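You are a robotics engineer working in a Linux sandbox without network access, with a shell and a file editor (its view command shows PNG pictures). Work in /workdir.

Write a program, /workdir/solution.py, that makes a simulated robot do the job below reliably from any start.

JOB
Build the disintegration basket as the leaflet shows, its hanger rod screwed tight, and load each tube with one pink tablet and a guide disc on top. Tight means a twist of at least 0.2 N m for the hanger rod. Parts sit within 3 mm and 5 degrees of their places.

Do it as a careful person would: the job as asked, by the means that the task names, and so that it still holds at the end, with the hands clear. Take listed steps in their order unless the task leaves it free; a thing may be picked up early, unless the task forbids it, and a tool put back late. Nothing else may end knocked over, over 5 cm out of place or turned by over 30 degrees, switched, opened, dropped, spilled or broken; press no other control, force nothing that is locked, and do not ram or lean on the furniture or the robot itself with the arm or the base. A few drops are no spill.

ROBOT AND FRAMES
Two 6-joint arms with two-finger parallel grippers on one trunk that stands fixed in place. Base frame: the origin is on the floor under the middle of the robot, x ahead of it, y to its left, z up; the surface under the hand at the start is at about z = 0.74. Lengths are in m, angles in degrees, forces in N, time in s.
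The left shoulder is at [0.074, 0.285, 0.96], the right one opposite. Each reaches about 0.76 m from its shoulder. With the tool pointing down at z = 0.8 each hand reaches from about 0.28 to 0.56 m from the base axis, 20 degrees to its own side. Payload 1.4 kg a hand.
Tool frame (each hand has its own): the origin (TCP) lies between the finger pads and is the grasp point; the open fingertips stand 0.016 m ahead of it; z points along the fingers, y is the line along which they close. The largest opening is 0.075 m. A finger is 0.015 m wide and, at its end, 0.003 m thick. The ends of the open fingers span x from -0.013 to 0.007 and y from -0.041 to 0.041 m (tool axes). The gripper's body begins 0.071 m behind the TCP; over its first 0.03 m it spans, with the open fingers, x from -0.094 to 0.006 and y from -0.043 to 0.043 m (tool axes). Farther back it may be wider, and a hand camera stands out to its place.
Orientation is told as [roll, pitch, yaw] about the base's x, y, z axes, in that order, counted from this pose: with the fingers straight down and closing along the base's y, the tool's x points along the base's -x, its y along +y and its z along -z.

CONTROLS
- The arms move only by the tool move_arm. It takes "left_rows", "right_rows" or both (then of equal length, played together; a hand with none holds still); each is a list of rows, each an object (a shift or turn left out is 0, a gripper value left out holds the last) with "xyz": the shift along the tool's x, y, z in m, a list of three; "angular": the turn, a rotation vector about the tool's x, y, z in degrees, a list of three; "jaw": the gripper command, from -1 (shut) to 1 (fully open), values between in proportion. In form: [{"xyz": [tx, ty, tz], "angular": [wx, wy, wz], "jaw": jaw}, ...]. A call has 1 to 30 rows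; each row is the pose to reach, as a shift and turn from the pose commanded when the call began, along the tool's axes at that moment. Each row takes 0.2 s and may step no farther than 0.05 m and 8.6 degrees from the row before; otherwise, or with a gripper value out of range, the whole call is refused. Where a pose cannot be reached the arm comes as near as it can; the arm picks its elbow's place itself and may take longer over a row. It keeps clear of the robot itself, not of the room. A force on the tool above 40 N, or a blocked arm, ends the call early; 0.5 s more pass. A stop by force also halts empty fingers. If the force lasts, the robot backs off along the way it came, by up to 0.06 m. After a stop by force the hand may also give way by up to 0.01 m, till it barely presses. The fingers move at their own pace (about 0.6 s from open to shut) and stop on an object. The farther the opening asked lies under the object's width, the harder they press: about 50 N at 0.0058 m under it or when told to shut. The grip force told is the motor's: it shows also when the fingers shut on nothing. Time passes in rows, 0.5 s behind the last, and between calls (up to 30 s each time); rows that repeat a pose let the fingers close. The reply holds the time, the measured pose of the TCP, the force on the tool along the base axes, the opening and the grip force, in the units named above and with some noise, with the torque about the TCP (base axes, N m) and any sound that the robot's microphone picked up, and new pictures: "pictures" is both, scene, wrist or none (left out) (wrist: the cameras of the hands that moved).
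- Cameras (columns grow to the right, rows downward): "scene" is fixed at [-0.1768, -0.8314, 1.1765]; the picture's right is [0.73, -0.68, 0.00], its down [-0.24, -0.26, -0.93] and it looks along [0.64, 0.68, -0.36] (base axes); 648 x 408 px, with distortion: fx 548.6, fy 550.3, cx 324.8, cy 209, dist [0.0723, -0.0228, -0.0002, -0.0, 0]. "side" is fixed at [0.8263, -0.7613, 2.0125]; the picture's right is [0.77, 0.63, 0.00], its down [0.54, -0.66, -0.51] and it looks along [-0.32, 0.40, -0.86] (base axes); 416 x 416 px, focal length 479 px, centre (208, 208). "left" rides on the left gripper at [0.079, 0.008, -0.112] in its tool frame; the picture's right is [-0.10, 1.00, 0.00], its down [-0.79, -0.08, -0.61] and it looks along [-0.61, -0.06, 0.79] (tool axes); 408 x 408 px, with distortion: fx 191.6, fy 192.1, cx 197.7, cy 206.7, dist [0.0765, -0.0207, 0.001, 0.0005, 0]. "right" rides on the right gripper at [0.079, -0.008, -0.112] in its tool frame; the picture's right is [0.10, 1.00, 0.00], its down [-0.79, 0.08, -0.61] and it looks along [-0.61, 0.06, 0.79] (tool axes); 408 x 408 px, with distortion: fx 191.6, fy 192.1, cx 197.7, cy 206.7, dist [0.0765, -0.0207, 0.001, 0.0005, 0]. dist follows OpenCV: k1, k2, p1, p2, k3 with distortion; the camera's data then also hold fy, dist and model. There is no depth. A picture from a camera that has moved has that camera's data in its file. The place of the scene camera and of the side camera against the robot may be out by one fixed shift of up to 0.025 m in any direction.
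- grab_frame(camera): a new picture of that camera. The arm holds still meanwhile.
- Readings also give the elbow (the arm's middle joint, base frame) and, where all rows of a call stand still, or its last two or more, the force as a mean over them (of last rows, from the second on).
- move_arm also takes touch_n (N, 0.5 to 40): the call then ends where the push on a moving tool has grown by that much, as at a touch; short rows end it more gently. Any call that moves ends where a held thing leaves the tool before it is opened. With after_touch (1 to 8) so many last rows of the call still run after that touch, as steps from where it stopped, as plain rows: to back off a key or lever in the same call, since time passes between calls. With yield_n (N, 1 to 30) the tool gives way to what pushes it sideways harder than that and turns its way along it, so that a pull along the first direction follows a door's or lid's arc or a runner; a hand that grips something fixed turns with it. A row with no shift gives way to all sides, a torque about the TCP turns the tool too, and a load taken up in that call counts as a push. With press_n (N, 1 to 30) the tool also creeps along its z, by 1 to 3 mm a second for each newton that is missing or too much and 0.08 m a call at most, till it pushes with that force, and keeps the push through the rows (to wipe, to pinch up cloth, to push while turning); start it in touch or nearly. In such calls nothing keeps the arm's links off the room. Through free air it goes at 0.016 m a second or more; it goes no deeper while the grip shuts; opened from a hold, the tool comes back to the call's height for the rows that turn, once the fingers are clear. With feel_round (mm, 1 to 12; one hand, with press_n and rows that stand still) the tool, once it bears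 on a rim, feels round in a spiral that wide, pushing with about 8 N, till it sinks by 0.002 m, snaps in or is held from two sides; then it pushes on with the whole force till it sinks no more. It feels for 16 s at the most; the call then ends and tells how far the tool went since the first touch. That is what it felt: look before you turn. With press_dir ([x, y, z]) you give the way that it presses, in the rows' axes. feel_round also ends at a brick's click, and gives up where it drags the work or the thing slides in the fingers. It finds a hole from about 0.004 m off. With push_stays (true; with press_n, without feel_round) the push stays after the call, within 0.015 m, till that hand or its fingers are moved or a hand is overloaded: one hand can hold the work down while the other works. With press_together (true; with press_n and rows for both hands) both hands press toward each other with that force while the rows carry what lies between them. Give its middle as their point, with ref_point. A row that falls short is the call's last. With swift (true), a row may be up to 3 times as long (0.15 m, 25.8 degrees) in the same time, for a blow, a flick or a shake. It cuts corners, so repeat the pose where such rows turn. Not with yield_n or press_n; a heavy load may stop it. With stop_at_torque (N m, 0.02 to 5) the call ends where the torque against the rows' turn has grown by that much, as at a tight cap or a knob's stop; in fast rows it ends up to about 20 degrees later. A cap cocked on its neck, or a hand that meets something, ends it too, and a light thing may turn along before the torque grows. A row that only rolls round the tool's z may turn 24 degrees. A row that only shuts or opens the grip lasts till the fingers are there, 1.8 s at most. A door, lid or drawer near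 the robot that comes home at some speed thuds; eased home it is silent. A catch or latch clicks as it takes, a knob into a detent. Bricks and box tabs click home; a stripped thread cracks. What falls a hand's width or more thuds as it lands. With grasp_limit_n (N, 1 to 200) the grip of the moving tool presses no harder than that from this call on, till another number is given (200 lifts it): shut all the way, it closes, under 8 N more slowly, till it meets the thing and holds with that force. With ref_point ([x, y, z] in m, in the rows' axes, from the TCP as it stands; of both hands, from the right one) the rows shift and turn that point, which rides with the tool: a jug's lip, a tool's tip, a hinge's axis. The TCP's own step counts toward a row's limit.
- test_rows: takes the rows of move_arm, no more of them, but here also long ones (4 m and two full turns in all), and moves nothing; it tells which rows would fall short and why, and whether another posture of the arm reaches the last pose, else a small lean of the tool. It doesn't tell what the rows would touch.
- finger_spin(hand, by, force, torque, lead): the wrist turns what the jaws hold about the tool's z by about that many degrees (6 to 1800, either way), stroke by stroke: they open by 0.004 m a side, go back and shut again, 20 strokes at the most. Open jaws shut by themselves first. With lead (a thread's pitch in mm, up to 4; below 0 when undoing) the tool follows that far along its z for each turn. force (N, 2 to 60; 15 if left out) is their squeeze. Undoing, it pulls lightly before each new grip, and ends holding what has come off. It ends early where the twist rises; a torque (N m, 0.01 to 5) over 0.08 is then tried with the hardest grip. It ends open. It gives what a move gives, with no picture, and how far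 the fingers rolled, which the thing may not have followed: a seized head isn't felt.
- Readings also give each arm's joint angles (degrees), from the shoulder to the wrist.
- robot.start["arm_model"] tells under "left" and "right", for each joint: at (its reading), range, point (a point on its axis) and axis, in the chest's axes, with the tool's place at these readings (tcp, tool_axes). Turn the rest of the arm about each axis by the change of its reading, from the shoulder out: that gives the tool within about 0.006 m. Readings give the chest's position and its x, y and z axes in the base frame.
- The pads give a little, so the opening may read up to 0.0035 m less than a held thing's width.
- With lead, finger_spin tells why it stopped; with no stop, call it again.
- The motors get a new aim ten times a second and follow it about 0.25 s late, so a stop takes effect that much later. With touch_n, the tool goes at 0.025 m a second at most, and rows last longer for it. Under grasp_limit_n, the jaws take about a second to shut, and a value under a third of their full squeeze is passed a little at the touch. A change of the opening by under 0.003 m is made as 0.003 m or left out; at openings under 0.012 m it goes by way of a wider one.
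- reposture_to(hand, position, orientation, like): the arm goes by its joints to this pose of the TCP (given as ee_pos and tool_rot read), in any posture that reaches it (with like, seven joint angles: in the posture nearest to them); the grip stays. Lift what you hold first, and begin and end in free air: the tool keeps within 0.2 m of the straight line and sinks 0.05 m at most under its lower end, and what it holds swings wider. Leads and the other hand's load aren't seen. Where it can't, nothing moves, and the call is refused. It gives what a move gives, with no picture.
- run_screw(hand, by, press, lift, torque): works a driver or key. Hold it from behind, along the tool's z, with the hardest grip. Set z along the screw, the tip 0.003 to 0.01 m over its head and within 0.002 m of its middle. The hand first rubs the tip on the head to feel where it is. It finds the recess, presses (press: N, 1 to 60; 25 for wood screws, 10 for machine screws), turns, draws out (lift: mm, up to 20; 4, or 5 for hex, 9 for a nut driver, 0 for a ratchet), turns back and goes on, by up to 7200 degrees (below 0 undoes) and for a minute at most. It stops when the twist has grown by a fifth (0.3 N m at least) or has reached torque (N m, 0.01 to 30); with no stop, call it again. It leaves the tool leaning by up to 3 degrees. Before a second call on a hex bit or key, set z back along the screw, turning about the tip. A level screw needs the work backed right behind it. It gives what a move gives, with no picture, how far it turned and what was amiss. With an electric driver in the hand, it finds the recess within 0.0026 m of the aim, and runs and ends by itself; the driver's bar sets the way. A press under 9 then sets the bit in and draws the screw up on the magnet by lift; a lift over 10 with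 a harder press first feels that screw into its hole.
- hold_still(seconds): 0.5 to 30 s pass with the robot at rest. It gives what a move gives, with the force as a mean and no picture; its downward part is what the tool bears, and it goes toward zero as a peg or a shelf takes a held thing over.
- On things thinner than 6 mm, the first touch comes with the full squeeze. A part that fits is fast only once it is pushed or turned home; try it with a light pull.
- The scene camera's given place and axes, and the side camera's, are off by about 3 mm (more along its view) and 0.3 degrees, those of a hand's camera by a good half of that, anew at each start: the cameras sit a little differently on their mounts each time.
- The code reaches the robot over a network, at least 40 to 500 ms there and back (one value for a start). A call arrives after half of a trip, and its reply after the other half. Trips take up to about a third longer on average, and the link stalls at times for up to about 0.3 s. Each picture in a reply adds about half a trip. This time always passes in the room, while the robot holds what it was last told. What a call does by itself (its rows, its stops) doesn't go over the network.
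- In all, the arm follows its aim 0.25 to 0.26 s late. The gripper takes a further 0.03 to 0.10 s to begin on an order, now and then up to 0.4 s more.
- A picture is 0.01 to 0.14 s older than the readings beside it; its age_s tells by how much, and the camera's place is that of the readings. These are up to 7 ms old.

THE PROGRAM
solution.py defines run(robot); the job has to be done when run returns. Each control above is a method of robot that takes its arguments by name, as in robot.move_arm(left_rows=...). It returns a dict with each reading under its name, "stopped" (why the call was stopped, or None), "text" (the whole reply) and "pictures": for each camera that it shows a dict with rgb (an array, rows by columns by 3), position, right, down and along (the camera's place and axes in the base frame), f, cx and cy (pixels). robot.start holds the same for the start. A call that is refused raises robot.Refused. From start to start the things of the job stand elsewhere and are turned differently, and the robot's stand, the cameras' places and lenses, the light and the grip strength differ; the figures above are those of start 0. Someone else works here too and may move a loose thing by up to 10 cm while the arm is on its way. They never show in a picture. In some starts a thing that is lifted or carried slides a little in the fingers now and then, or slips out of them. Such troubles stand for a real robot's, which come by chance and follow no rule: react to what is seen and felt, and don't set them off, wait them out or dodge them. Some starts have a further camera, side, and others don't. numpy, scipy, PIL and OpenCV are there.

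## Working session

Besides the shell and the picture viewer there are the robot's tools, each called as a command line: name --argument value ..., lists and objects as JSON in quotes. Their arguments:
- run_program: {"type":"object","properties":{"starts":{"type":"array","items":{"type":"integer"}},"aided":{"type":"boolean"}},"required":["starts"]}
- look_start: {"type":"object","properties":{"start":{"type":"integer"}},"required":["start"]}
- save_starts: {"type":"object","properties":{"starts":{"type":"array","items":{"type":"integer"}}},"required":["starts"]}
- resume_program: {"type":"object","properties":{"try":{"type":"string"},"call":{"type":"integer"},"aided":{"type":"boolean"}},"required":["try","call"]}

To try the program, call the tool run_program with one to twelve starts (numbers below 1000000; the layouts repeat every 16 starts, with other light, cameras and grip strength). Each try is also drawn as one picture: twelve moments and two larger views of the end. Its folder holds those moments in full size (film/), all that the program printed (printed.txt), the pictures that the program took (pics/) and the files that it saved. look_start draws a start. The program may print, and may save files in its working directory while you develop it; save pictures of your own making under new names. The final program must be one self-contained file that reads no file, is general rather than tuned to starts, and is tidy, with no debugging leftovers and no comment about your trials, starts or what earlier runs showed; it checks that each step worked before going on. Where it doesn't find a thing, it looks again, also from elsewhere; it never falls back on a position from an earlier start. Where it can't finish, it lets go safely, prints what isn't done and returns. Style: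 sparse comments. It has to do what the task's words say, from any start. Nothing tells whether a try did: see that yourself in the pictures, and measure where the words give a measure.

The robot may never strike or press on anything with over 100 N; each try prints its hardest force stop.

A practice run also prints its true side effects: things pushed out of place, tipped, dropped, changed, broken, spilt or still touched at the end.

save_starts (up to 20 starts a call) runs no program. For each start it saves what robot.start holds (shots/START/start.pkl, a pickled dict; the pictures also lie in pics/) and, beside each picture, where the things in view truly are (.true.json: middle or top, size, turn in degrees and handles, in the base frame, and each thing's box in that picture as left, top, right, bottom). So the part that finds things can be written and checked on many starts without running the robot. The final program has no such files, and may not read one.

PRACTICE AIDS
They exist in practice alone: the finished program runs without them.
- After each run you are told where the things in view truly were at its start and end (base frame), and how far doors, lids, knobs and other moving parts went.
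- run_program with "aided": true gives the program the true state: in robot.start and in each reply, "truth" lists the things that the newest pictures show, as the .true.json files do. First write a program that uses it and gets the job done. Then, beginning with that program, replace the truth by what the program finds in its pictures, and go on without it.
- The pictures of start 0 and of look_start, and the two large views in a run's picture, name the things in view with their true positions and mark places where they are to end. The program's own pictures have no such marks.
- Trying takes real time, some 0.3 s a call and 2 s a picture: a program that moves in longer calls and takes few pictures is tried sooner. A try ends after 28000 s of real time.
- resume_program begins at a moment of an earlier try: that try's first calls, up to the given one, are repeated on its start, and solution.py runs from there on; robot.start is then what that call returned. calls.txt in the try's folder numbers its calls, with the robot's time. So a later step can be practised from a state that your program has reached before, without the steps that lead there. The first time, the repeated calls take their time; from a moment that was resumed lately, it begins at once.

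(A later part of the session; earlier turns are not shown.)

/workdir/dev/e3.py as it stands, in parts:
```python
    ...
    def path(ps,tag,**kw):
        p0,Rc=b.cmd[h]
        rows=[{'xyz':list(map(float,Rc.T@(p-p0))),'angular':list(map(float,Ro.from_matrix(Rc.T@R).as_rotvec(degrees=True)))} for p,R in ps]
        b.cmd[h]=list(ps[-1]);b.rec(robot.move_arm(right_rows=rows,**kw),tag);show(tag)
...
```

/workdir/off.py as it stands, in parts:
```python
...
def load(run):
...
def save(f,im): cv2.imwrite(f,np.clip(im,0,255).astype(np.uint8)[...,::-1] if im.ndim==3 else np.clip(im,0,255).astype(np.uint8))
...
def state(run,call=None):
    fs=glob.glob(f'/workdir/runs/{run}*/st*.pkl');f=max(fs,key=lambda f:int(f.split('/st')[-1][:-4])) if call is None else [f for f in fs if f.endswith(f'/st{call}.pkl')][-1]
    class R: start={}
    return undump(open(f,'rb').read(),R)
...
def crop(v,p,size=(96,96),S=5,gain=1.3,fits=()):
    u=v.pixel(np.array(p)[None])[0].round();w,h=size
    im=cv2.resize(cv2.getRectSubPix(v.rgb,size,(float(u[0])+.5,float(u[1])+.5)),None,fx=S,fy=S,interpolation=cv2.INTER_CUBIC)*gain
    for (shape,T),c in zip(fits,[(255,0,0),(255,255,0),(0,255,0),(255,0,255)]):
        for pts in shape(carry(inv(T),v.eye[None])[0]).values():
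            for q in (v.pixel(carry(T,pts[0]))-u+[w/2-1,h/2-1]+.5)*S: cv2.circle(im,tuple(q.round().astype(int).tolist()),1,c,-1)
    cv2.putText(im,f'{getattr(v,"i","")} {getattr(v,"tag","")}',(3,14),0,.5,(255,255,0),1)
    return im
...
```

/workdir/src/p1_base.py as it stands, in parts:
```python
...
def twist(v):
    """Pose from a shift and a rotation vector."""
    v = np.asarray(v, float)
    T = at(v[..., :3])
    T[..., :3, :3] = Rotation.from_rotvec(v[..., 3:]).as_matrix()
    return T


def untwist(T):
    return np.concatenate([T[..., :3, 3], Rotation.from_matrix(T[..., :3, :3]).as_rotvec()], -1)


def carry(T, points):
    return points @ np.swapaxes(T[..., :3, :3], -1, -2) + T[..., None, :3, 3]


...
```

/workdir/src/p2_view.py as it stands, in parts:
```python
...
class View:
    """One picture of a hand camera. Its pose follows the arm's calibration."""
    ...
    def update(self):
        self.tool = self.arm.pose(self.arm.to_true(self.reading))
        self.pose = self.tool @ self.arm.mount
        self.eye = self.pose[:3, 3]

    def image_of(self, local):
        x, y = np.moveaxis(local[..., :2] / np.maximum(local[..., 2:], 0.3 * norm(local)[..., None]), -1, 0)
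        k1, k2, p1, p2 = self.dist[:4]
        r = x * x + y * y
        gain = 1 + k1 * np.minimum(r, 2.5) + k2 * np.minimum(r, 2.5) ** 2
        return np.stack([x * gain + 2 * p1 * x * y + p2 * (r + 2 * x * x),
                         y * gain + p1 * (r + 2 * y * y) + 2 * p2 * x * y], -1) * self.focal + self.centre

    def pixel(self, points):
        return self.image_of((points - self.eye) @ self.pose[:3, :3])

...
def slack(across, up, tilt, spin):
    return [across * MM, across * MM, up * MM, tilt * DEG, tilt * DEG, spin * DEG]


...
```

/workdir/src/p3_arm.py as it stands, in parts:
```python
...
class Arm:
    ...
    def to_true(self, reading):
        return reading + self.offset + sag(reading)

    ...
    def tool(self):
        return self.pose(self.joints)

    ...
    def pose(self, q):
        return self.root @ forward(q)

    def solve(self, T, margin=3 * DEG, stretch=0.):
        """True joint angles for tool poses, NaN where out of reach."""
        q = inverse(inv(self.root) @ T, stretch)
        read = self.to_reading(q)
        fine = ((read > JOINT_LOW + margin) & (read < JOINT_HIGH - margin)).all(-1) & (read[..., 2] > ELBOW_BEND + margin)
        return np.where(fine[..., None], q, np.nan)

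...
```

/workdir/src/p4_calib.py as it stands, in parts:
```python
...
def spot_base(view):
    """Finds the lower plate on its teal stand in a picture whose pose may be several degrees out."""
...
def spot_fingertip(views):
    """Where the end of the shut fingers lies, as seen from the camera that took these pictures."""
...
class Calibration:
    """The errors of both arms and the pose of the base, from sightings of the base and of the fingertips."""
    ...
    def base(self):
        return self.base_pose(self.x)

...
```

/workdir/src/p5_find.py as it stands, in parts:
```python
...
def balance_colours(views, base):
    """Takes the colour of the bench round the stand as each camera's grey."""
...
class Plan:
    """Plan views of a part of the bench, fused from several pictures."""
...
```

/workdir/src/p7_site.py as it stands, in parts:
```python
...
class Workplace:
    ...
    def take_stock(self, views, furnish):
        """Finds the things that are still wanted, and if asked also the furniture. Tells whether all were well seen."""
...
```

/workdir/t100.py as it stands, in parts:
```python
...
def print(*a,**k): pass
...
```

```bash
cd /workdir; cat > t103.py <<'E'
from off import *
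from PIL import Image
job=state('044_start123',None)
fs=sorted(int(f.split('/st')[-1][:-4]) for f in glob.glob('runs/044_start123/st*.pkl'));print(fs)
j=json.load(open('runs/045_start123/pics/283_left.json'));print(j)
pic=dict(j,rgb=np.array(Image.open('runs/045_start123/pics/283_left.png').convert('RGB')))
arm=job.arms[0];arm.opening=0.024;arm.slack=0
v=View(arm,pic)
print('tool',v.tool[:3,3]*1e3,'reading',v.reading/DEG,'offset',arm.offset/DEG)
f=Fit([v],base_shape,job.base,slack(20,20,3,3),(8,6,4,3,2,1.5))
print(f.quality,f.count,(f.place-job.base[:3,3])*1e3)
im=crop(v,job.base[:3,3]+[0,0,.05],(200,200),5,1.2,[(base_shape,job.base)]+[(rim_shape,job.base@SEATS[TUBE][k]) for k in range(3)])
save('v/a.png',im)
E
python3 t103.py
```

```text
[41, 91, 123, 158, 194, 228, 287, 322, 348, 430]
{'position': [0.4514, 0.0604, 0.9733], 'right': [0.8077, 0.5829, 0.0888], 'down': [0.0657, -0.2387, 0.9689], 'along': [0.5858, -0.7768, -0.2311], 'f': 191.6, 'cx': 197.7, 'cy': 206.7, 'fy': 192.1, 'dist': [0.0765, -0.0207, 0.001, 0.0005, 0], 'model': 'radial', 'age_s': 0.039}
tool [530.98 -57.51 944.41] reading [-34.81  48.25  52.22  41.14   8.21  12.72] offset [-0.09 -0.24 -0.38 -3.99  1.49 -0.33]
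0.2602739726027397 19 [ 3.3  -4.99 -6.57]
```

View /workdir/v/a.png

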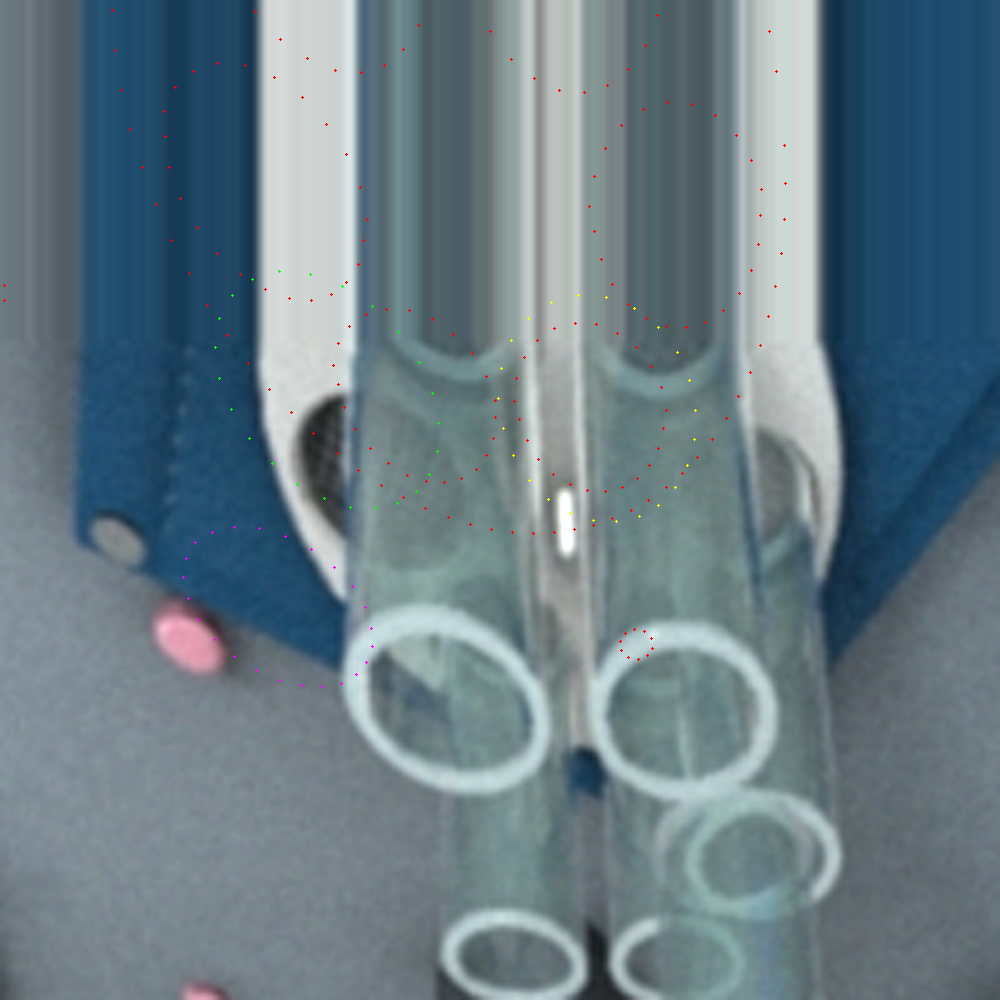

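```bash
cd /workdir; cat >> t103.py <<'E'
seats=job.base@SEATS[TUBE]
print((seats[:,:3,3]*1e3).round())
u=v.pixel(job.base[:3,3][None]+[0,0,.05])[0].round()
P=lambda x,y: u+np.array([x,y])/5-[99.5,99.5]
obs=np.array([P(447,698),P(683,710),P(515,958),P(663,962),P(745,855)])
tops=carry(job.base,HOLES+[0,0,TUBE_LEN-POCKET_DEPTH])
q0=arm.to_true(v.reading)
best=[]
for perm in itertools.permutations(range(6),5):
    d=np.diff(sorted(perm))
    def f(dq):
        T=arm.pose(q0+dq*DEG)@arm.mount
        return np.r_[(v.image_of(carry(inv(T),tops[list(perm)]))-obs).ravel(),dq*0.15]
    if (perm[0]-perm[1])%6 not in (1,5): continue
    r=least_squares(f,np.zeros(6),max_nfev=30);best.append((r.cost,perm,r.x))
best.sort(key=lambda b:b[0])
for b in best[:4]:
    print(round(b[0],2),b[1],b[2].round(2),((arm.pose(q0+b[2]*DEG)-arm.pose(q0))[:3,3]*1e3).round(1))
E
python3 t103.py | tail -12; python3 - <<'E'
import pickle
rows=pickle.load(open('/workdir/v/rows242.pkl','rb'))
import numpy as np
for r in rows: print(np.round(r['xyz'],3),np.round(r['angular'],1))
E
grep -n "" runs/044_start123/calls.txt | sed -n '236,250p'
```

```text
tool [530.98 -57.51 944.41] reading [-34.81  48.25  52.22  41.14   8.21  12.72] offset [-0.09 -0.24 -0.38 -3.99  1.49 -0.33]
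0.2602739726027397 19 [ 3.3  -4.99 -6.57]
[[504. -37. 799.]
 [476. -52. 799.]
 [476. -83. 799.]
 [502. -99. 799.]
 [530. -84. 799.]
 [530. -53. 799.]]
7.13 (1, 0, 3, 4, 5) [-0.9  -0.12  1.39  3.58 -3.31 -0.33] [-14.5  10.4 -16. ]
67.11 (2, 1, 4, 5, 0) [ -6.74   0.46  -1.33  15.37 -34.42 -56.73] [-39.   21.4 -16.7]
82.26 (0, 5, 2, 3, 4) [  1.89   7.2  -11.98  19.45  22.56  55.39] [-21.6  -4.9 -16.3]
246.8 (5, 4, 1, 2, 3) [-21.85  -8.91  19.35  12.14 -27.23 106.01] [-115.5  -39.7  -12.1]
[-0.009  0.    -0.01 ] [ 0.1 -1.5  0.2]
[-0.028  0.001 -0.029] [-0.1 -4.   0.3]
[-0.053  0.002 -0.06 ] [-0.2 -7.7  0.3]
[-0.075  0.001 -0.089] [ -0.2 -11.1   0.6]
[-0.065 -0.02  -0.089] [ 2.2 -9.5  3.8]
[-0.05  -0.049 -0.09 ] [ 5.7 -7.4  8.4]
[-0.036 -0.073 -0.092] [ 8.7 -5.8 12.2]
[-0.024 -0.09  -0.095] [10.9 -4.6 15. ]
[-0.014 -0.103 -0.097] [12.8 -3.6 17.3]
[-0.004 -0.115 -0.099] [14.4 -2.8 19.3]
[ 0.004 -0.124 -0.102] [15.8 -2.  21. ]
[ 0.011 -0.133 -0.104] [17.  -1.4 22.5]
[ 0.018 -0.139 -0.106] [18.1 -0.9 23.8]
[ 0.023 -0.14  -0.107] [19.4 -0.7 25.1]
[ 0.023 -0.14  -0.107] [19.4 -0.7 25.1]
[ 0.024 -0.143 -0.107] [19.3 -0.6 25. ]
[ 0.024 -0.146 -0.107] [19.1 -0.5 25. ]
[ 0.024 -0.146 -0.107] [19.1 -0.5 25. ]
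236:236 489.4 s move_arm
237:237 490.4 s move_arm
238:238 491.5 s move_arm
239:239 491.6 s grab_frame
240:240 494.2 s move_arm
241:241 496.2 s move_arm
242:242 500.6 s move_arm
243:243 502.5 s move_arm
244:244 504.2 s move_arm
245:245 505.4 s move_arm
246:246 506.7 s move_arm
247:247 508.1 s move_arm
248:248 510.3 s move_arm
249:249 512.6 s move_arm
250:250 514.9 s move_arm
```

```bash
cd /workdir; cat > mk2.py <<'E'
import pickle,sys
from off import twist,untwist,inv,np,DEG
rows=pickle.load(open('v/rows242.pkl','rb'))
T=[np.eye(4)]+[twist(np.r_[r['xyz'],np.array(r['angular'])*DEG]) for r in rows]
steps=[]
for a,b in zip(T[:10],T[1:11]):
    m=untwist(inv(a)@b);steps.append({'xyz':m[:3].tolist(),'angular':(m[3:]/DEG).tolist()})
open('solution.py','w').write(f'''
STEPS={steps!r}
def run(robot):
    for s in [{{}}]+STEPS:
        r=robot.move_arm(left_rows=[s,s],pictures='both')
        print([r['left_ee_pos'],r['left_joint angles'],r['left_wrist_force'],[(t['centre'],t['tilt']) for t in r['truth'] if 'tube' in t['name'] and (t['centre'][2]>.8 or t['centre'][1]>0)]])
''')
E
python3 mk2.py
```

```text
(no output)
```

resume_program --try "044_start123" --call 241 --aided true

```text
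start 123: the program ran to its end; ended at 510 s after 11 calls; force stops 0; side effects: db tube1 is still touched; picture: runs/046_start123/film.png
truly, at the start (base frame, m): basket tube middle [0.617, 0.264, 0.779], turned -51.0 degrees; pink test tablet middle [0.47, -0.287, 0.743], turned -146.0 degrees; guide disc middle [0.38, -0.237, 0.759], turned -83.0 degrees; basket tube middle [0.617, 0.018, 0.779], turned 155.0 degrees; pink test tablet middle [0.64, -0.048, 0.743], turned 170.0 degrees; guide disc middle [0.386, -0.283, 0.759], turned -83.0 degrees; basket tube middle [0.334, -0.024, 0.779], turned 90.0 degrees; pink test tablet middle [0.479, -0.401, 0.743], turned 19.0 degrees; guide disc middle [0.391, -0.329, 0.759], turned -83.0 degrees; basket tube middle [0.404, 0.044, 0.779], turned -82.0 degrees; pink test tablet middle [0.393, -0.095, 0.743], turned 155.0 degrees; guide disc middle [0.396, -0.375, 0.759], turned -83.0 degrees; basket tube middle [0.535, 0.05, 0.779], turned -64.0 degrees; pink test tablet middle [0.451, -0.146, 0.743], turned -105.0 degrees; guide disc middle [0.401, -0.42, 0.759], turned -83.0 degrees; basket tube middle [0.47, 0.04, 0.779], turned -76.0 degrees
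truly, at the end (base frame, m): basket tube middle [0.473, -0.045, 0.799], turned -41.0 degrees; pink test tablet middle [0.47, -0.287, 0.743], turned -146.0 degrees; guide disc middle [0.38, -0.237, 0.759], turned -83.0 degrees; basket tube middle [0.515, -0.062, 0.894], turned 132.0 degrees; pink test tablet middle [0.64, -0.048, 0.743], turned 170.0 degrees; guide disc middle [0.386, -0.283, 0.759], turned -83.0 degrees; basket tube middle [0.527, -0.075, 0.799], turned 78.0 degrees; pink test tablet middle [0.479, -0.401, 0.743], turned 19.0 degrees; guide disc middle [0.391, -0.329, 0.759], turned -83.0 degrees; basket tube middle [0.526, -0.044, 0.799], turned -44.0 degrees; pink test tablet middle [0.393, -0.095, 0.743], turned 155.0 degrees; guide disc middle [0.396, -0.375, 0.759], turned -83.0 degrees; basket tube middle [0.5, -0.09, 0.799], turned -76.0 degrees; pink test tablet middle [0.451, -0.146, 0.743], turned -105.0 degrees; guide disc middle [0.401, -0.42, 0.759], turned -83.0 degrees; basket tube middle [0.5, -0.029, 0.799], turned -77.0 degrees
[[0.6173, 0.0238, 0.8465], [26.3, 69.9, 0.0, 30.0, 45.0, 89.2, -2.9], [5.5, -2.2, 0.9], [([0.613, 0.021, 0.81], 1)]]
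[[0.6192, 0.0222, 0.8595], [26.4, 68.9, 0.0, 29.4, 45.5, 89.3, -2.9], [0.4, -0.3, -0.4], [([0.615, 0.02, 0.823], 1)]]
[[0.623, 0.0201, 0.8901], [26.4, 65.3, 0.0, 30.8, 44.4, 89.2, -2.8], [11.3, -5.2, -0.3], [([0.619, 0.018, 0.849], 2)]]
[[0.6239, 0.0203, 0.9213], [26.4, 62.6, 0.0, 30.1, 45.4, 89.2, -2.8], [0.7, -0.2, -1.5], [([0.624, 0.015, 0.887], 5)]]
[[0.6245, 0.0196, 0.9628], [26.4, 57.8, 0.0, 32.0, 44.3, 89.1, -3.0], [12.1, -5.3, 2.0], [([0.628, 0.013, 0.929], 9)]]
[[0.6065, 0.0056, 0.9546], [28.1, 56.0, 0.0, 36.1, 44.0, 87.9, -4.4], [-5.9, 2.9, -3.3], [([0.61, -0.002, 0.922], 8)]]
[[0.5827, -0.0164, 0.9474], [30.6, 54.0, 0.0, 40.7, 43.3, 85.8, -7.5], [-6.6, 3.5, -3.5], [([0.587, -0.025, 0.915], 6)]]
[[0.5593, -0.0284, 0.9398], [32.4, 51.2, 0.0, 46.6, 42.3, 84.2, -9.5], [12.6, -8.5, 2.3], [([0.562, -0.038, 0.906], 4)]]
[[0.5428, -0.0387, 0.9352], [33.9, 50.1, 0.0, 49.1, 42.3, 82.9, -11.3], [3.6, -1.3, 0.8], [([0.545, -0.048, 0.901], 3)]]
[[0.5283, -0.0453, 0.9327], [35.0, 48.7, 0.0, 51.5, 42.4, 81.7, -12.9], [2.9, -1.8, 0.1], [([0.53, -0.055, 0.899], 2)]]
[[0.5146, -0.0516, 0.9279], [36.1, 47.8, 0.0, 53.9, 42.2, 80.9, -13.8], [1.8, -2.0, -0.6], [([0.515, -0.062, 0.894], 1)]]
```

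```bash
cd /workdir; cat > mk.py <<'E'
import pickle,sys
rows=pickle.load(open('v/rows242.pkl','rb'))
k=int(sys.argv[1])
open('solution.py','w').write(f'''
ROWS={rows[:k]!r}
def run(robot):
    for rows in (ROWS,[{{}}],[{{}}]*5):
        r=robot.move_arm(left_rows=rows,pictures='wrist')
        print([r['left_ee_pos'],r['left_joint angles'],r['left_wrist_force'],[(t['centre'],t['tilt']) for t in r['truth'] if 'tube' in t['name'] and (t['centre'][2]>.8 or t['centre'][1]>0)]])
''')
E
python3 mk.py 7
```

```text
(no output)
```

resume_program --try "044_start123" --call 241 --aided true

```text
start 123: the program ran to its end; ended at 501 s after 3 calls; force stops 0; side effects: db tube1 is still touched; picture: runs/047_start123/film.png
truly, at the start (base frame, m): basket tube middle [0.617, 0.264, 0.779], turned -51.0 degrees; pink test tablet middle [0.47, -0.287, 0.743], turned -146.0 degrees; guide disc middle [0.38, -0.237, 0.759], turned -83.0 degrees; basket tube middle [0.617, 0.018, 0.779], turned 155.0 degrees; pink test tablet middle [0.64, -0.048, 0.743], turned 170.0 degrees; guide disc middle [0.386, -0.283, 0.759], turned -83.0 degrees; basket tube middle [0.334, -0.024, 0.779], turned 90.0 degrees; pink test tablet middle [0.479, -0.401, 0.743], turned 19.0 degrees; guide disc middle [0.391, -0.329, 0.759], turned -83.0 degrees; basket tube middle [0.404, 0.044, 0.779], turned -82.0 degrees; pink test tablet middle [0.393, -0.095, 0.743], turned 155.0 degrees; guide disc middle [0.396, -0.375, 0.759], turned -83.0 degrees; basket tube middle [0.535, 0.05, 0.779], turned -64.0 degrees; pink test tablet middle [0.451, -0.146, 0.743], turned -105.0 degrees; guide disc middle [0.401, -0.42, 0.759], turned -83.0 degrees; basket tube middle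 [0.47, 0.04, 0.779], turned -76.0 degrees
truly, at the end (base frame, m): basket tube middle [0.473, -0.045, 0.799], turned -41.0 degrees; pink test tablet middle [0.47, -0.287, 0.743], turned -146.0 degrees; guide disc middle [0.38, -0.237, 0.759], turned -83.0 degrees; basket tube middle [0.558, -0.037, 0.905], turned 141.0 degrees; pink test tablet middle [0.64, -0.048, 0.743], turned 170.0 degrees; guide disc middle [0.386, -0.283, 0.759], turned -83.0 degrees; basket tube middle [0.527, -0.075, 0.799], turned 78.0 degrees; pink test tablet middle [0.479, -0.401, 0.743], turned 19.0 degrees; guide disc middle [0.391, -0.329, 0.759], turned -83.0 degrees; basket tube middle [0.526, -0.044, 0.799], turned -44.0 degrees; pink test tablet middle [0.393, -0.095, 0.743], turned 155.0 degrees; guide disc middle [0.396, -0.375, 0.759], turned -83.0 degrees; basket tube middle [0.5, -0.09, 0.799], turned -76.0 degrees; pink test tablet middle [0.451, -0.146, 0.743], turned -105.0 degrees; guide disc middle [0.401, -0.42, 0.759], turned -83.0 degrees; basket tube middle [0.5, -0.029, 0.799], turned -77.0 degrees
[[0.5621, -0.0308, 0.9468], [32.5, 50.5, 0.0, 47.0, 41.0, 84.2, -9.4], [4.0, -1.8, 0.7], [([0.548, -0.03, 0.882], 1)]]
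[[0.5554, -0.0269, 0.9369], [32.5, 50.7, 0.0, 47.8, 42.3, 84.2, -9.4], [-6.2, 3.8, -3.3], [([0.557, -0.036, 0.903], 3)]]
[[0.5563, -0.0273, 0.9382], [32.5, 50.7, 0.0, 47.6, 42.3, 84.2, -9.4], [-6.1, 4.3, -4.0], [([0.558, -0.037, 0.905], 3)]]
```

```bash
cd /workdir; cat > mk.py <<'E'
import pickle,sys
rows=pickle.load(open('v/rows242.pkl','rb'))
k=int(sys.argv[1])
open('solution.py','w').write(f'''
ROWS={rows[:k]!r}
def run(robot):
    r=robot.move_arm(left_rows=ROWS,pictures='wrist')
    for k in range(14):
        print(r.get('time'),r['pictures']['left'].get('age_s'),r['pictures']['left']['position'],[(t['centre'],t['tilt']) for t in r['truth'] if 'tube' in t['name'] and (t['centre'][2]>.8 or t['centre'][1]>0)])
        r=robot.grab_frame(camera='left')
''')
E
python3 mk.py 6
```

```text
(no output)
```

resume_program --try "044_start123" --call 241 --aided true

```text
start 123: the program ran to its end; ended at 501 s after 15 calls; force stops 0; side effects: db tube1 is still touched; picture: runs/048_start123/film.png
truly, at the start (base frame, m): basket tube middle [0.617, 0.264, 0.779], turned -51.0 degrees; pink test tablet middle [0.47, -0.287, 0.743], turned -146.0 degrees; guide disc middle [0.38, -0.237, 0.759], turned -83.0 degrees; basket tube middle [0.617, 0.018, 0.779], turned 155.0 degrees; pink test tablet middle [0.64, -0.048, 0.743], turned 170.0 degrees; guide disc middle [0.386, -0.283, 0.759], turned -83.0 degrees; basket tube middle [0.334, -0.024, 0.779], turned 90.0 degrees; pink test tablet middle [0.479, -0.401, 0.743], turned 19.0 degrees; guide disc middle [0.391, -0.329, 0.759], turned -83.0 degrees; basket tube middle [0.404, 0.044, 0.779], turned -82.0 degrees; pink test tablet middle [0.393, -0.095, 0.743], turned 155.0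 degrees; guide disc middle [0.396, -0.375, 0.759], turned -83.0 degrees; basket tube middle [0.535, 0.05, 0.779], turned -64.0 degrees; pink test tablet middle [0.451, -0.146, 0.743], turned -105.0 degrees; guide disc middle [0.401, -0.42, 0.759], turned -83.0 degrees; basket tube middle [0.47, 0.04, 0.779], turned -76.0 degrees
truly, at the end (base frame, m): basket tube middle [0.473, -0.045, 0.799], turned -41.0 degrees; pink test tablet middle [0.47, -0.287, 0.743], turned -146.0 degrees; guide disc middle [0.38, -0.237, 0.759], turned -83.0 degrees; basket tube middle [0.584, -0.022, 0.914], turned 145.0 degrees; pink test tablet middle [0.64, -0.048, 0.743], turned 170.0 degrees; guide disc middle [0.386, -0.283, 0.759], turned -83.0 degrees; basket tube middle [0.527, -0.075, 0.799], turned 78.0 degrees; pink test tablet middle [0.479, -0.401, 0.743], turned 19.0 degrees; guide disc middle [0.391, -0.329, 0.759], turned -83.0 degrees; basket tube middle [0.526, -0.044, 0.799], turned -44.0 degrees; pink test tablet middle [0.393, -0.095, 0.743], turned 155.0 degrees; guide disc middle [0.396, -0.375, 0.759], turned -83.0 degrees; basket tube middle [0.5, -0.09, 0.799], turned -76.0 degrees; pink test tablet middle [0.451, -0.146, 0.743], turned -105.0 degrees; guide disc middle [0.401, -0.42, 0.759], turned -83.0 degrees; basket tube middle [0.5, -0.029, 0.799], turned -77.0 degrees
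498.1 0.036 [0.4831 0.0735 0.9818] [([0.574, -0.016, 0.893], 3)]
None 0.034 [0.4796 0.0759 0.9768] [([0.573, -0.016, 0.894], 3)]
None 0.022 [0.4794 0.076  0.976 ] [([0.577, -0.019, 0.901], 4)]
None 0.043 [0.4799 0.076  0.9768] [([0.582, -0.021, 0.911], 5)]
None 0.05 [0.4806 0.0755 0.9785] [([0.583, -0.022, 0.913], 6)]
None 0.048 [0.4806 0.0755 0.9786] [([0.583, -0.022, 0.913], 6)]
None 0.036 [0.4806 0.0755 0.9786] [([0.583, -0.022, 0.913], 6)]
None 0.024 [0.4807 0.0755 0.9786] [([0.583, -0.022, 0.913], 6)]
None 0.035 [0.4807 0.0755 0.9786] [([0.583, -0.022, 0.913], 6)]
None 0.022 [0.4807 0.0755 0.9786] [([0.583, -0.022, 0.913], 6)]
None 0.02 [0.4807 0.0755 0.9787] [([0.583, -0.022, 0.913], 6)]
None 0.051 [0.4807 0.0755 0.9787] [([0.583, -0.022, 0.914], 6)]
None 0.049 [0.4807 0.0755 0.9787] [([0.583, -0.022, 0.914], 6)]
None 0.027 [0.4807 0.0755 0.9787] [([0.583, -0.022, 0.914], 6)]
```

```bash
cd /workdir; tail -16 runs/048*/calls.txt
```

```text
241 496.2 s move_arm
242 498.1 s move_arm
243 498.3 s grab_frame
244 498.5 s grab_frame
245 498.7 s grab_frame
246 499.0 s grab_frame
247 499.2 s grab_frame
248 499.4 s grab_frame
249 499.6 s grab_frame
250 499.9 s grab_frame
251 500.1 s grab_frame
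252 500.3 s grab_frame
253 500.5 s grab_frame
254 500.8 s grab_frame
255 501.0 s grab_frame
256 501.2 s grab_frame
```

```bash
cd /workdir; grep -n "SETBACK\|DUMP" runs/044_start123/dbg.txt; tail -32 runs/044_start123/dbg.txt | cut -c1-190; tail -12 runs/044_start120/dbg.txt | cut -c1-200; cat runs/044_start120/printed.txt | head
```

```text
41:DUMP 41
105:DUMP 91
147:DUMP 123
190:DUMP 158
233:DUMP 194
275:DUMP 228
350:DUMP 287
400:DUMP 322
430:DUMP 348
527:SETBACK the left arm was stopped: stopped in row 20 (left hand): the force on the tool passed its limit at 40 N (the readings are from after the stop); the commanded pose is now the measured one call 430
528:DUMP 430
529:SETBACK out of reach call 430
530:DUMP 430
531:SETBACK out of reach call 430
532:DUMP 430
533:SETBACK out of reach call 430
534:DUMP 430
535:SETBACK out of reach call 430
536:DUMP 430
537:SETBACK out of reach call 430
538:DUMP 430
539:SETBACK out of reach call 430
540:DUMP 430
541:SETBACK out of reach call 430
542:DUMP 430
   glide [-0.04 -0.33 16.94 -0.24 -1.18  0.12] lead [-16.    16.   -16.     4.     4.     0.56] 0.09 [-0.3, -0.4, 4.9] 
   glide [-0.08 -0.65 20.8  -0.37 -1.33 -0.02] lead [-15.97  16.   -16.     4.     4.     0.48] 0.12 [-0.5, 0.8, 6.4] 
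   glide [ 0.   -0.55 20.91 -0.17 -1.11  0.01] lead [-15.14  16.   -16.     4.     4.     0.49] 0.19 [-1.0, 0.3, 6.0] 
   glide [ 0.27 -0.36 21.01 -0.12 -1.15  0.1 ] lead [-14.67  16.   -16.     4.     4.     0.48] 0.18 [-1.0, 0.7, 6.6] 
   glide [ 0.14 -0.57 21.01 -0.12 -1.16 -0.03] lead [-14.87  16.   -16.     4.     4.     0.4 ] 0.22 [-0.7, 0.3, 7.0] 
   glide [ 0.25 -0.54 20.98 -0.05 -1.08 -0.  ] lead [-14.98  16.   -16.     4.     4.     0.43] 0.19 [-0.6, 1.0, 7.4] 
   glide [ 0.17 -0.76 20.98 -0.05 -1.09 -0.13] lead [-15.17  16.   -16.     4.     4.     0.43] 0.22 [-0.7, 1.0, 6.5] 
   glide [ 0.17 -0.8  20.98 -0.05 -1.09 -0.15] lead [-14.93  16.   -16.     4.     4.     0.53] 0.23 [-1.1, 0.8, 6.7] 
   glide [ 0.56 -0.34 21.04  0.06 -1.05  0.09] lead [-14.77  16.   -16.     4.     4.     0.64] 0.17 [-0.4, 1.1, 5.9] 
   glide [ 0.66 -0.45 20.93 -0.14 -1.27  0.12] lead [-15.19  16.   -16.     3.95   4.     0.57] 0.14 [0.8, 0.0, 5.8] 
   glide [ 1.07 -0.99 25.18 -0.47 -1.64  0.08] lead [-15.69  16.   -16.     4.     4.     0.48] 0.08 [-0.5, 1.0, 6.5] 
  enter [0. 0. 0.] [ 1.07 -0.99 24.18]
  slid 38 39 [-0.14 -0.01  0.04] [ 0.12  0.39 -0.14]
  load [38.    0.52] [-0.16  0.01  0.05] [ 0.1   0.36 -0.12]
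  sunk -24.2
   glide [  164.45  -212.2  -1186.33    -7.99   -22.51     3.65] lead [-15.69  16.   -16.     4.     4.     0.48] 0.3 [-3.2, 2.0, 5.0] stopped in row 20 (left hand): the force on the tool pa
SETBACK the left arm was stopped: stopped in row 20 (left hand): the force on the tool passed its limit at 40 N (the readings are from after the stop); the commanded pose is now the measured
DUMP 430
SETBACK out of reach call 430
DUMP 430
SETBACK out of reach call 430
DUMP 430
SETBACK out of reach call 430
DUMP 430
SETBACK out of reach call 430
DUMP 430
SETBACK out of reach call 430
DUMP 430
SETBACK out of reach call 430
DUMP 430
SETBACK out of reach call 430
DUMP 430
  go left 4 -8 -8 [327.  -8. 928.] [ -59.   27.   85.   68.  -39. -109.]
  go left 1 -42 -17 [380.  53. 930.] [-47.   7. 119.  18. -35. -50.]
  go left 1 -14 -10 [483. 111. 930.] [-20.  11. 123. -10.  16.  18.]
  go left 1 4 -3 [490.  53. 916.] [-17.  52.  52.  71.  52.  72.]
  go left 2 -20 -8 [382.  59. 939.] [-44.  26.  83.  69.  -3.  97.]
calibration 22 [2.9 0.9 1.5 1.7 1.1 1.8 1.8 1.4 1.3 1.6 3.3 3.7 1.3 0.8 4.5 2.  1.3 1.9 2.4 1.3 2.  1.5] [ 0.49 -0.06 -0.  ] [array([-0.1 ,  0.36, -0.12,  0.47, -0.7 , -1.95]), array([-0.15,  0.18, -0
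  rim 0 0.1 True
  rim 1 0.16 True
  rim 2 0.14 True
  rim 3 0.12 True
  rim 4 0.09 True
  rim 5 0.12 True
```

```bash
cd /workdir; cat > t104.py <<'E'
from off import *
job=state('044_start123',430);a=job.arms[0]
print(a.hold,a.reading/DEG,a.aim/DEG,a.tool)
d=_pickle.load(open('runs/044_start123/log.pkl','rb'));L=d['log']
for i in range(426,len(L)):
    n,kw,rep=L[i]
    print(i,n,len(kw.get('left_rows',[])),rep.get('left_ee_pos'),rep.get('left_joint angles'),rep.get('left_wrist_force'),str(rep.get('stopped'))[:30])
for r in L[430][1]['left_rows'][::3]: print(np.round(r['xyz'],3),np.round(r['angular'],1))
E
python3 t104.py
```

```text
[[-0.62 -0.    0.78  1.9 ]
 [-0.   -1.   -0.01  0.18]
 [ 0.78 -0.01  0.62 -2.4 ]
 [ 0.    0.    0.    1.  ]] [-31.31  59.23  92.36 -42.04   0.11   9.18] [-31.31  59.23  92.36 -42.04   0.11   9.18] [[-0.15  0.58  0.8   0.59]
 [ 0.27  0.8  -0.53 -0.03]
 [-0.95  0.14 -0.28  0.8 ]
 [ 0.    0.    0.    1.  ]]Traceback (most recent call last):
  File "/workdir/t104.py", line 4, in <module>
    d=_pickle.load(open('runs/044_start123/log.pkl','rb'));L=d['log']
      ^^^^^^^
NameError: name '_pickle' is not defined. Did you forget to import '_pickle'?
```

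```bash
cd /workdir; sed -i 's/^from off import \*/from off import *;import pickle as _pickle/' t104.py; python3 t104.py | tail -14; sed -n 430,516p runs/044_start123/dbg.txt | grep -v glide | cut -c1-160
```

```text
 [-0.95  0.14 -0.28  0.8 ]
 [ 0.    0.    0.    1.  ]]
426 move_arm 8 [0.5032, -0.0187, 0.8481] [35.4, 37.2, 0.0, 97.4, -2.8, 87.9, -4.4] [-0.4, 1.1, 5.9] None
427 move_arm 8 [0.5032, -0.0191, 0.8479] [35.5, 37.1, 0.0, 97.7, -3.3, 87.8, -4.4] [0.8, 0.0, 5.8] None
428 move_arm 2 [0.5034, -0.0202, 0.8475] [35.5, 37.2, 0.0, 98.1, -4.2, 87.9, -4.3] [-0.5, 1.0, 6.5] None
429 grab_frame 0 None None None None
430 move_arm 20 [0.6004, -0.0208, 0.7866] [31.3, 59.3, 0.0, 92.3, -42.1, 89.9, -9.2] [-3.2, 2.0, 5.0] stopped in row 20 (left hand):
[0.01 0.   0.01] [ 0. -0. -0.]
[0.03 0.   0.03] [ 0. -0. -0.]
[0.05 0.   0.05] [ 0. -0. -0.]
[0.07 0.01 0.07] [ 0.1 -0.  -0.1]
[0.09 0.01 0.09] [ 0.1 -0.1 -0.1]
[0.11 0.01 0.11] [ 0.1 -0.1 -0.1]
[0.13 0.01 0.13] [ 0.1 -0.1 -0.1]
DUMP 348
TUBE 0 [330.9   52.88 753.11] ('left', 6.1, True, 39, 50) call 348
  go right 1 -1 -1 [ 243. -400. 1000.] [-29.  -5. 105.  81.   1.   1.]
  go left 1 -10 -3 [312.  26. 796.] [-65.  58.  78.  66. -33.  54.]
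  sight tube 0.66 63 [-1.    0.7   0.07] 2.2
  sight tube 0.54 52 [ 0.53 -0.57 -0.07] 1.8
  tips 26.7002086322286 [-0.04  0.04 -0.38]
  width 0.0248 21.2
  go left 2 -14 -10 [499. -33. 921.] [-36.  32.  89.   9.   4.   3.]
  slid 33 32 [ 0.76 -0.12 -0.26] [-0.21 -1.29  0.32]
  load [33.    0.45] [ 0.68 -0.15 -0.25] [-0.22 -1.28  0.31]
  lower plate 0.84 93 [ 0.3  -0.08 -0.21] [-0.11  0.09 -0.15]
  slid 33 35 [-1.    0.38  0.07] [ 0.35  2.39 -0.42]
  load [33.    0.45] [-0.99  0.43  0.07] [ 0.33  2.35 -0.38]
  lower plate 0.76 132 [ 0.37  1.85 -1.99] [ 0.08  0.05 -0.08]
  slid 36 38 [-0.01 -0.16 -0.09] [-0.02 -0.02 -0.02]
  load [36.    0.49] [-0.   -0.1  -0.08] [-0.   -0.04 -0.01]
  lower plate 0.77 134 [ 0.18  1.68 -1.84] [ 0.26  0.1  -0.12]
  slid 34 34 [-0.02 -0.1  -0.03] [-0.05  0.1   0.04]
  load [34.    0.47] [-0.03 -0.05 -0.04] [-0.03  0.07  0.02]
  lower plate 0.75 130 [ 0.06  1.54 -1.78] [ 0.23  0.14 -0.16]
  slid 34 35 [-0.02 -0.12 -0.04] [-0.08  0.05  0.05]
  load [34.    0.47] [-0.02 -0.07 -0.03] [-0.04  0.03  0.02]
  lower plate 0.74 129 [ 0.55  1.88 -1.94] [ 0.24  0.1  -0.08]
```

```bash
cd /workdir; cat > t105.py <<'E'
from off import *
import resource,time
from PIL import Image
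def pics(run,lo=1,hi=10**9):
    for f in sorted(glob.glob(f'runs/{run}/pics/*_left.json')+glob.glob(f'runs/{run}/pics/*_right.json')):
        n,side=os.path.basename(f)[:-5].split('_')
        if lo<=int(n)<=hi: yield int(n),side,dict(json.load(open(f)),rgb=np.array(Image.open(f[:-5]+'.png').convert('RGB')))
class R:
    start=dict({'chest position':[0.0001,0.0002,0.9602]},**{s+k:v for s in('left','right') for k,v in(('_tool_rot',[0,0,0]),('_ee_pos',np.array([.3,.26*(1 if s=='left' else -1),.97])),('_width',0.))})
job=Job(R);V=[]
for n,side,p in pics('044_start120'):
    V.append(View(job.arms[side=='right'],p))
print(len(V))
C=Calibration(job.arms,[spot_fingertip([v for v in V if v.arm is a]) for a in job.arms])
for v in V:
    f=spot_base(v)
    if f:C.add(v,f)
C.solve();C.solve();job.base=C.base
for v in V:v.update()
balance_colours(V,job.base)
mem=lambda s:print(s,resource.getrusage(0).ru_maxrss//1024,'MB',round(time.process_time(),1),flush=True)
mem('cal')
plan=Plan(V,job.base,-0.27,0.36,0.64)
for k,f in FINDERS.items():
    r=f(plan);mem(k.name)
job.take_stock(V,True);mem('stock')
E
python3 t105.py 2>&1 | cut -c1-220; free -m
```

```text
26
cal 216 MB 3.2
tube 526 MB 8.6
top plate 581 MB 9.5
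rod 630 MB 11.9
disc 703 MB 13.4
tablet 810 MB 14.9
tube [(0.56, 340, 38, 779), (0.54, 629, 103, 778), (0.51, 344, -12, 779), (0.5, 353, -65, 779), (0.49, 530, 38, 778), (0.42, 597, 19, 778)]
top plate [(0.93, 371, 270, 748)]
rod [(0.89, 600, -241, 759), (0.34, 378, -203, 759), (0.23, 801, -298, 762), (0.21, 226, 33, 761), (0.19, 396, -367, 761)]
tablet [(0.99, 315, -326, 745), (0.9, 525, -281, 743), (0.86, 412, -15, 743), (0.81, 586, -441, 742), (0.8, 403, 79, 742), (0.66, 597, -45, 742)]
disc [(0.97, 423, -227, 758), (0.96, 433, -272, 759), (0.96, 454, -362, 758), (0.95, 464, -407, 759), (0.94, 444, -317, 759), (0.9, 413, -182, 758), (0.52, 376, 231, 744)]
stock 1432 MB 28.6
               total        used        free      shared  buff/cache   available
Mem:            3984         433        3342          13         450        3550
Swap:              0           0           0
```

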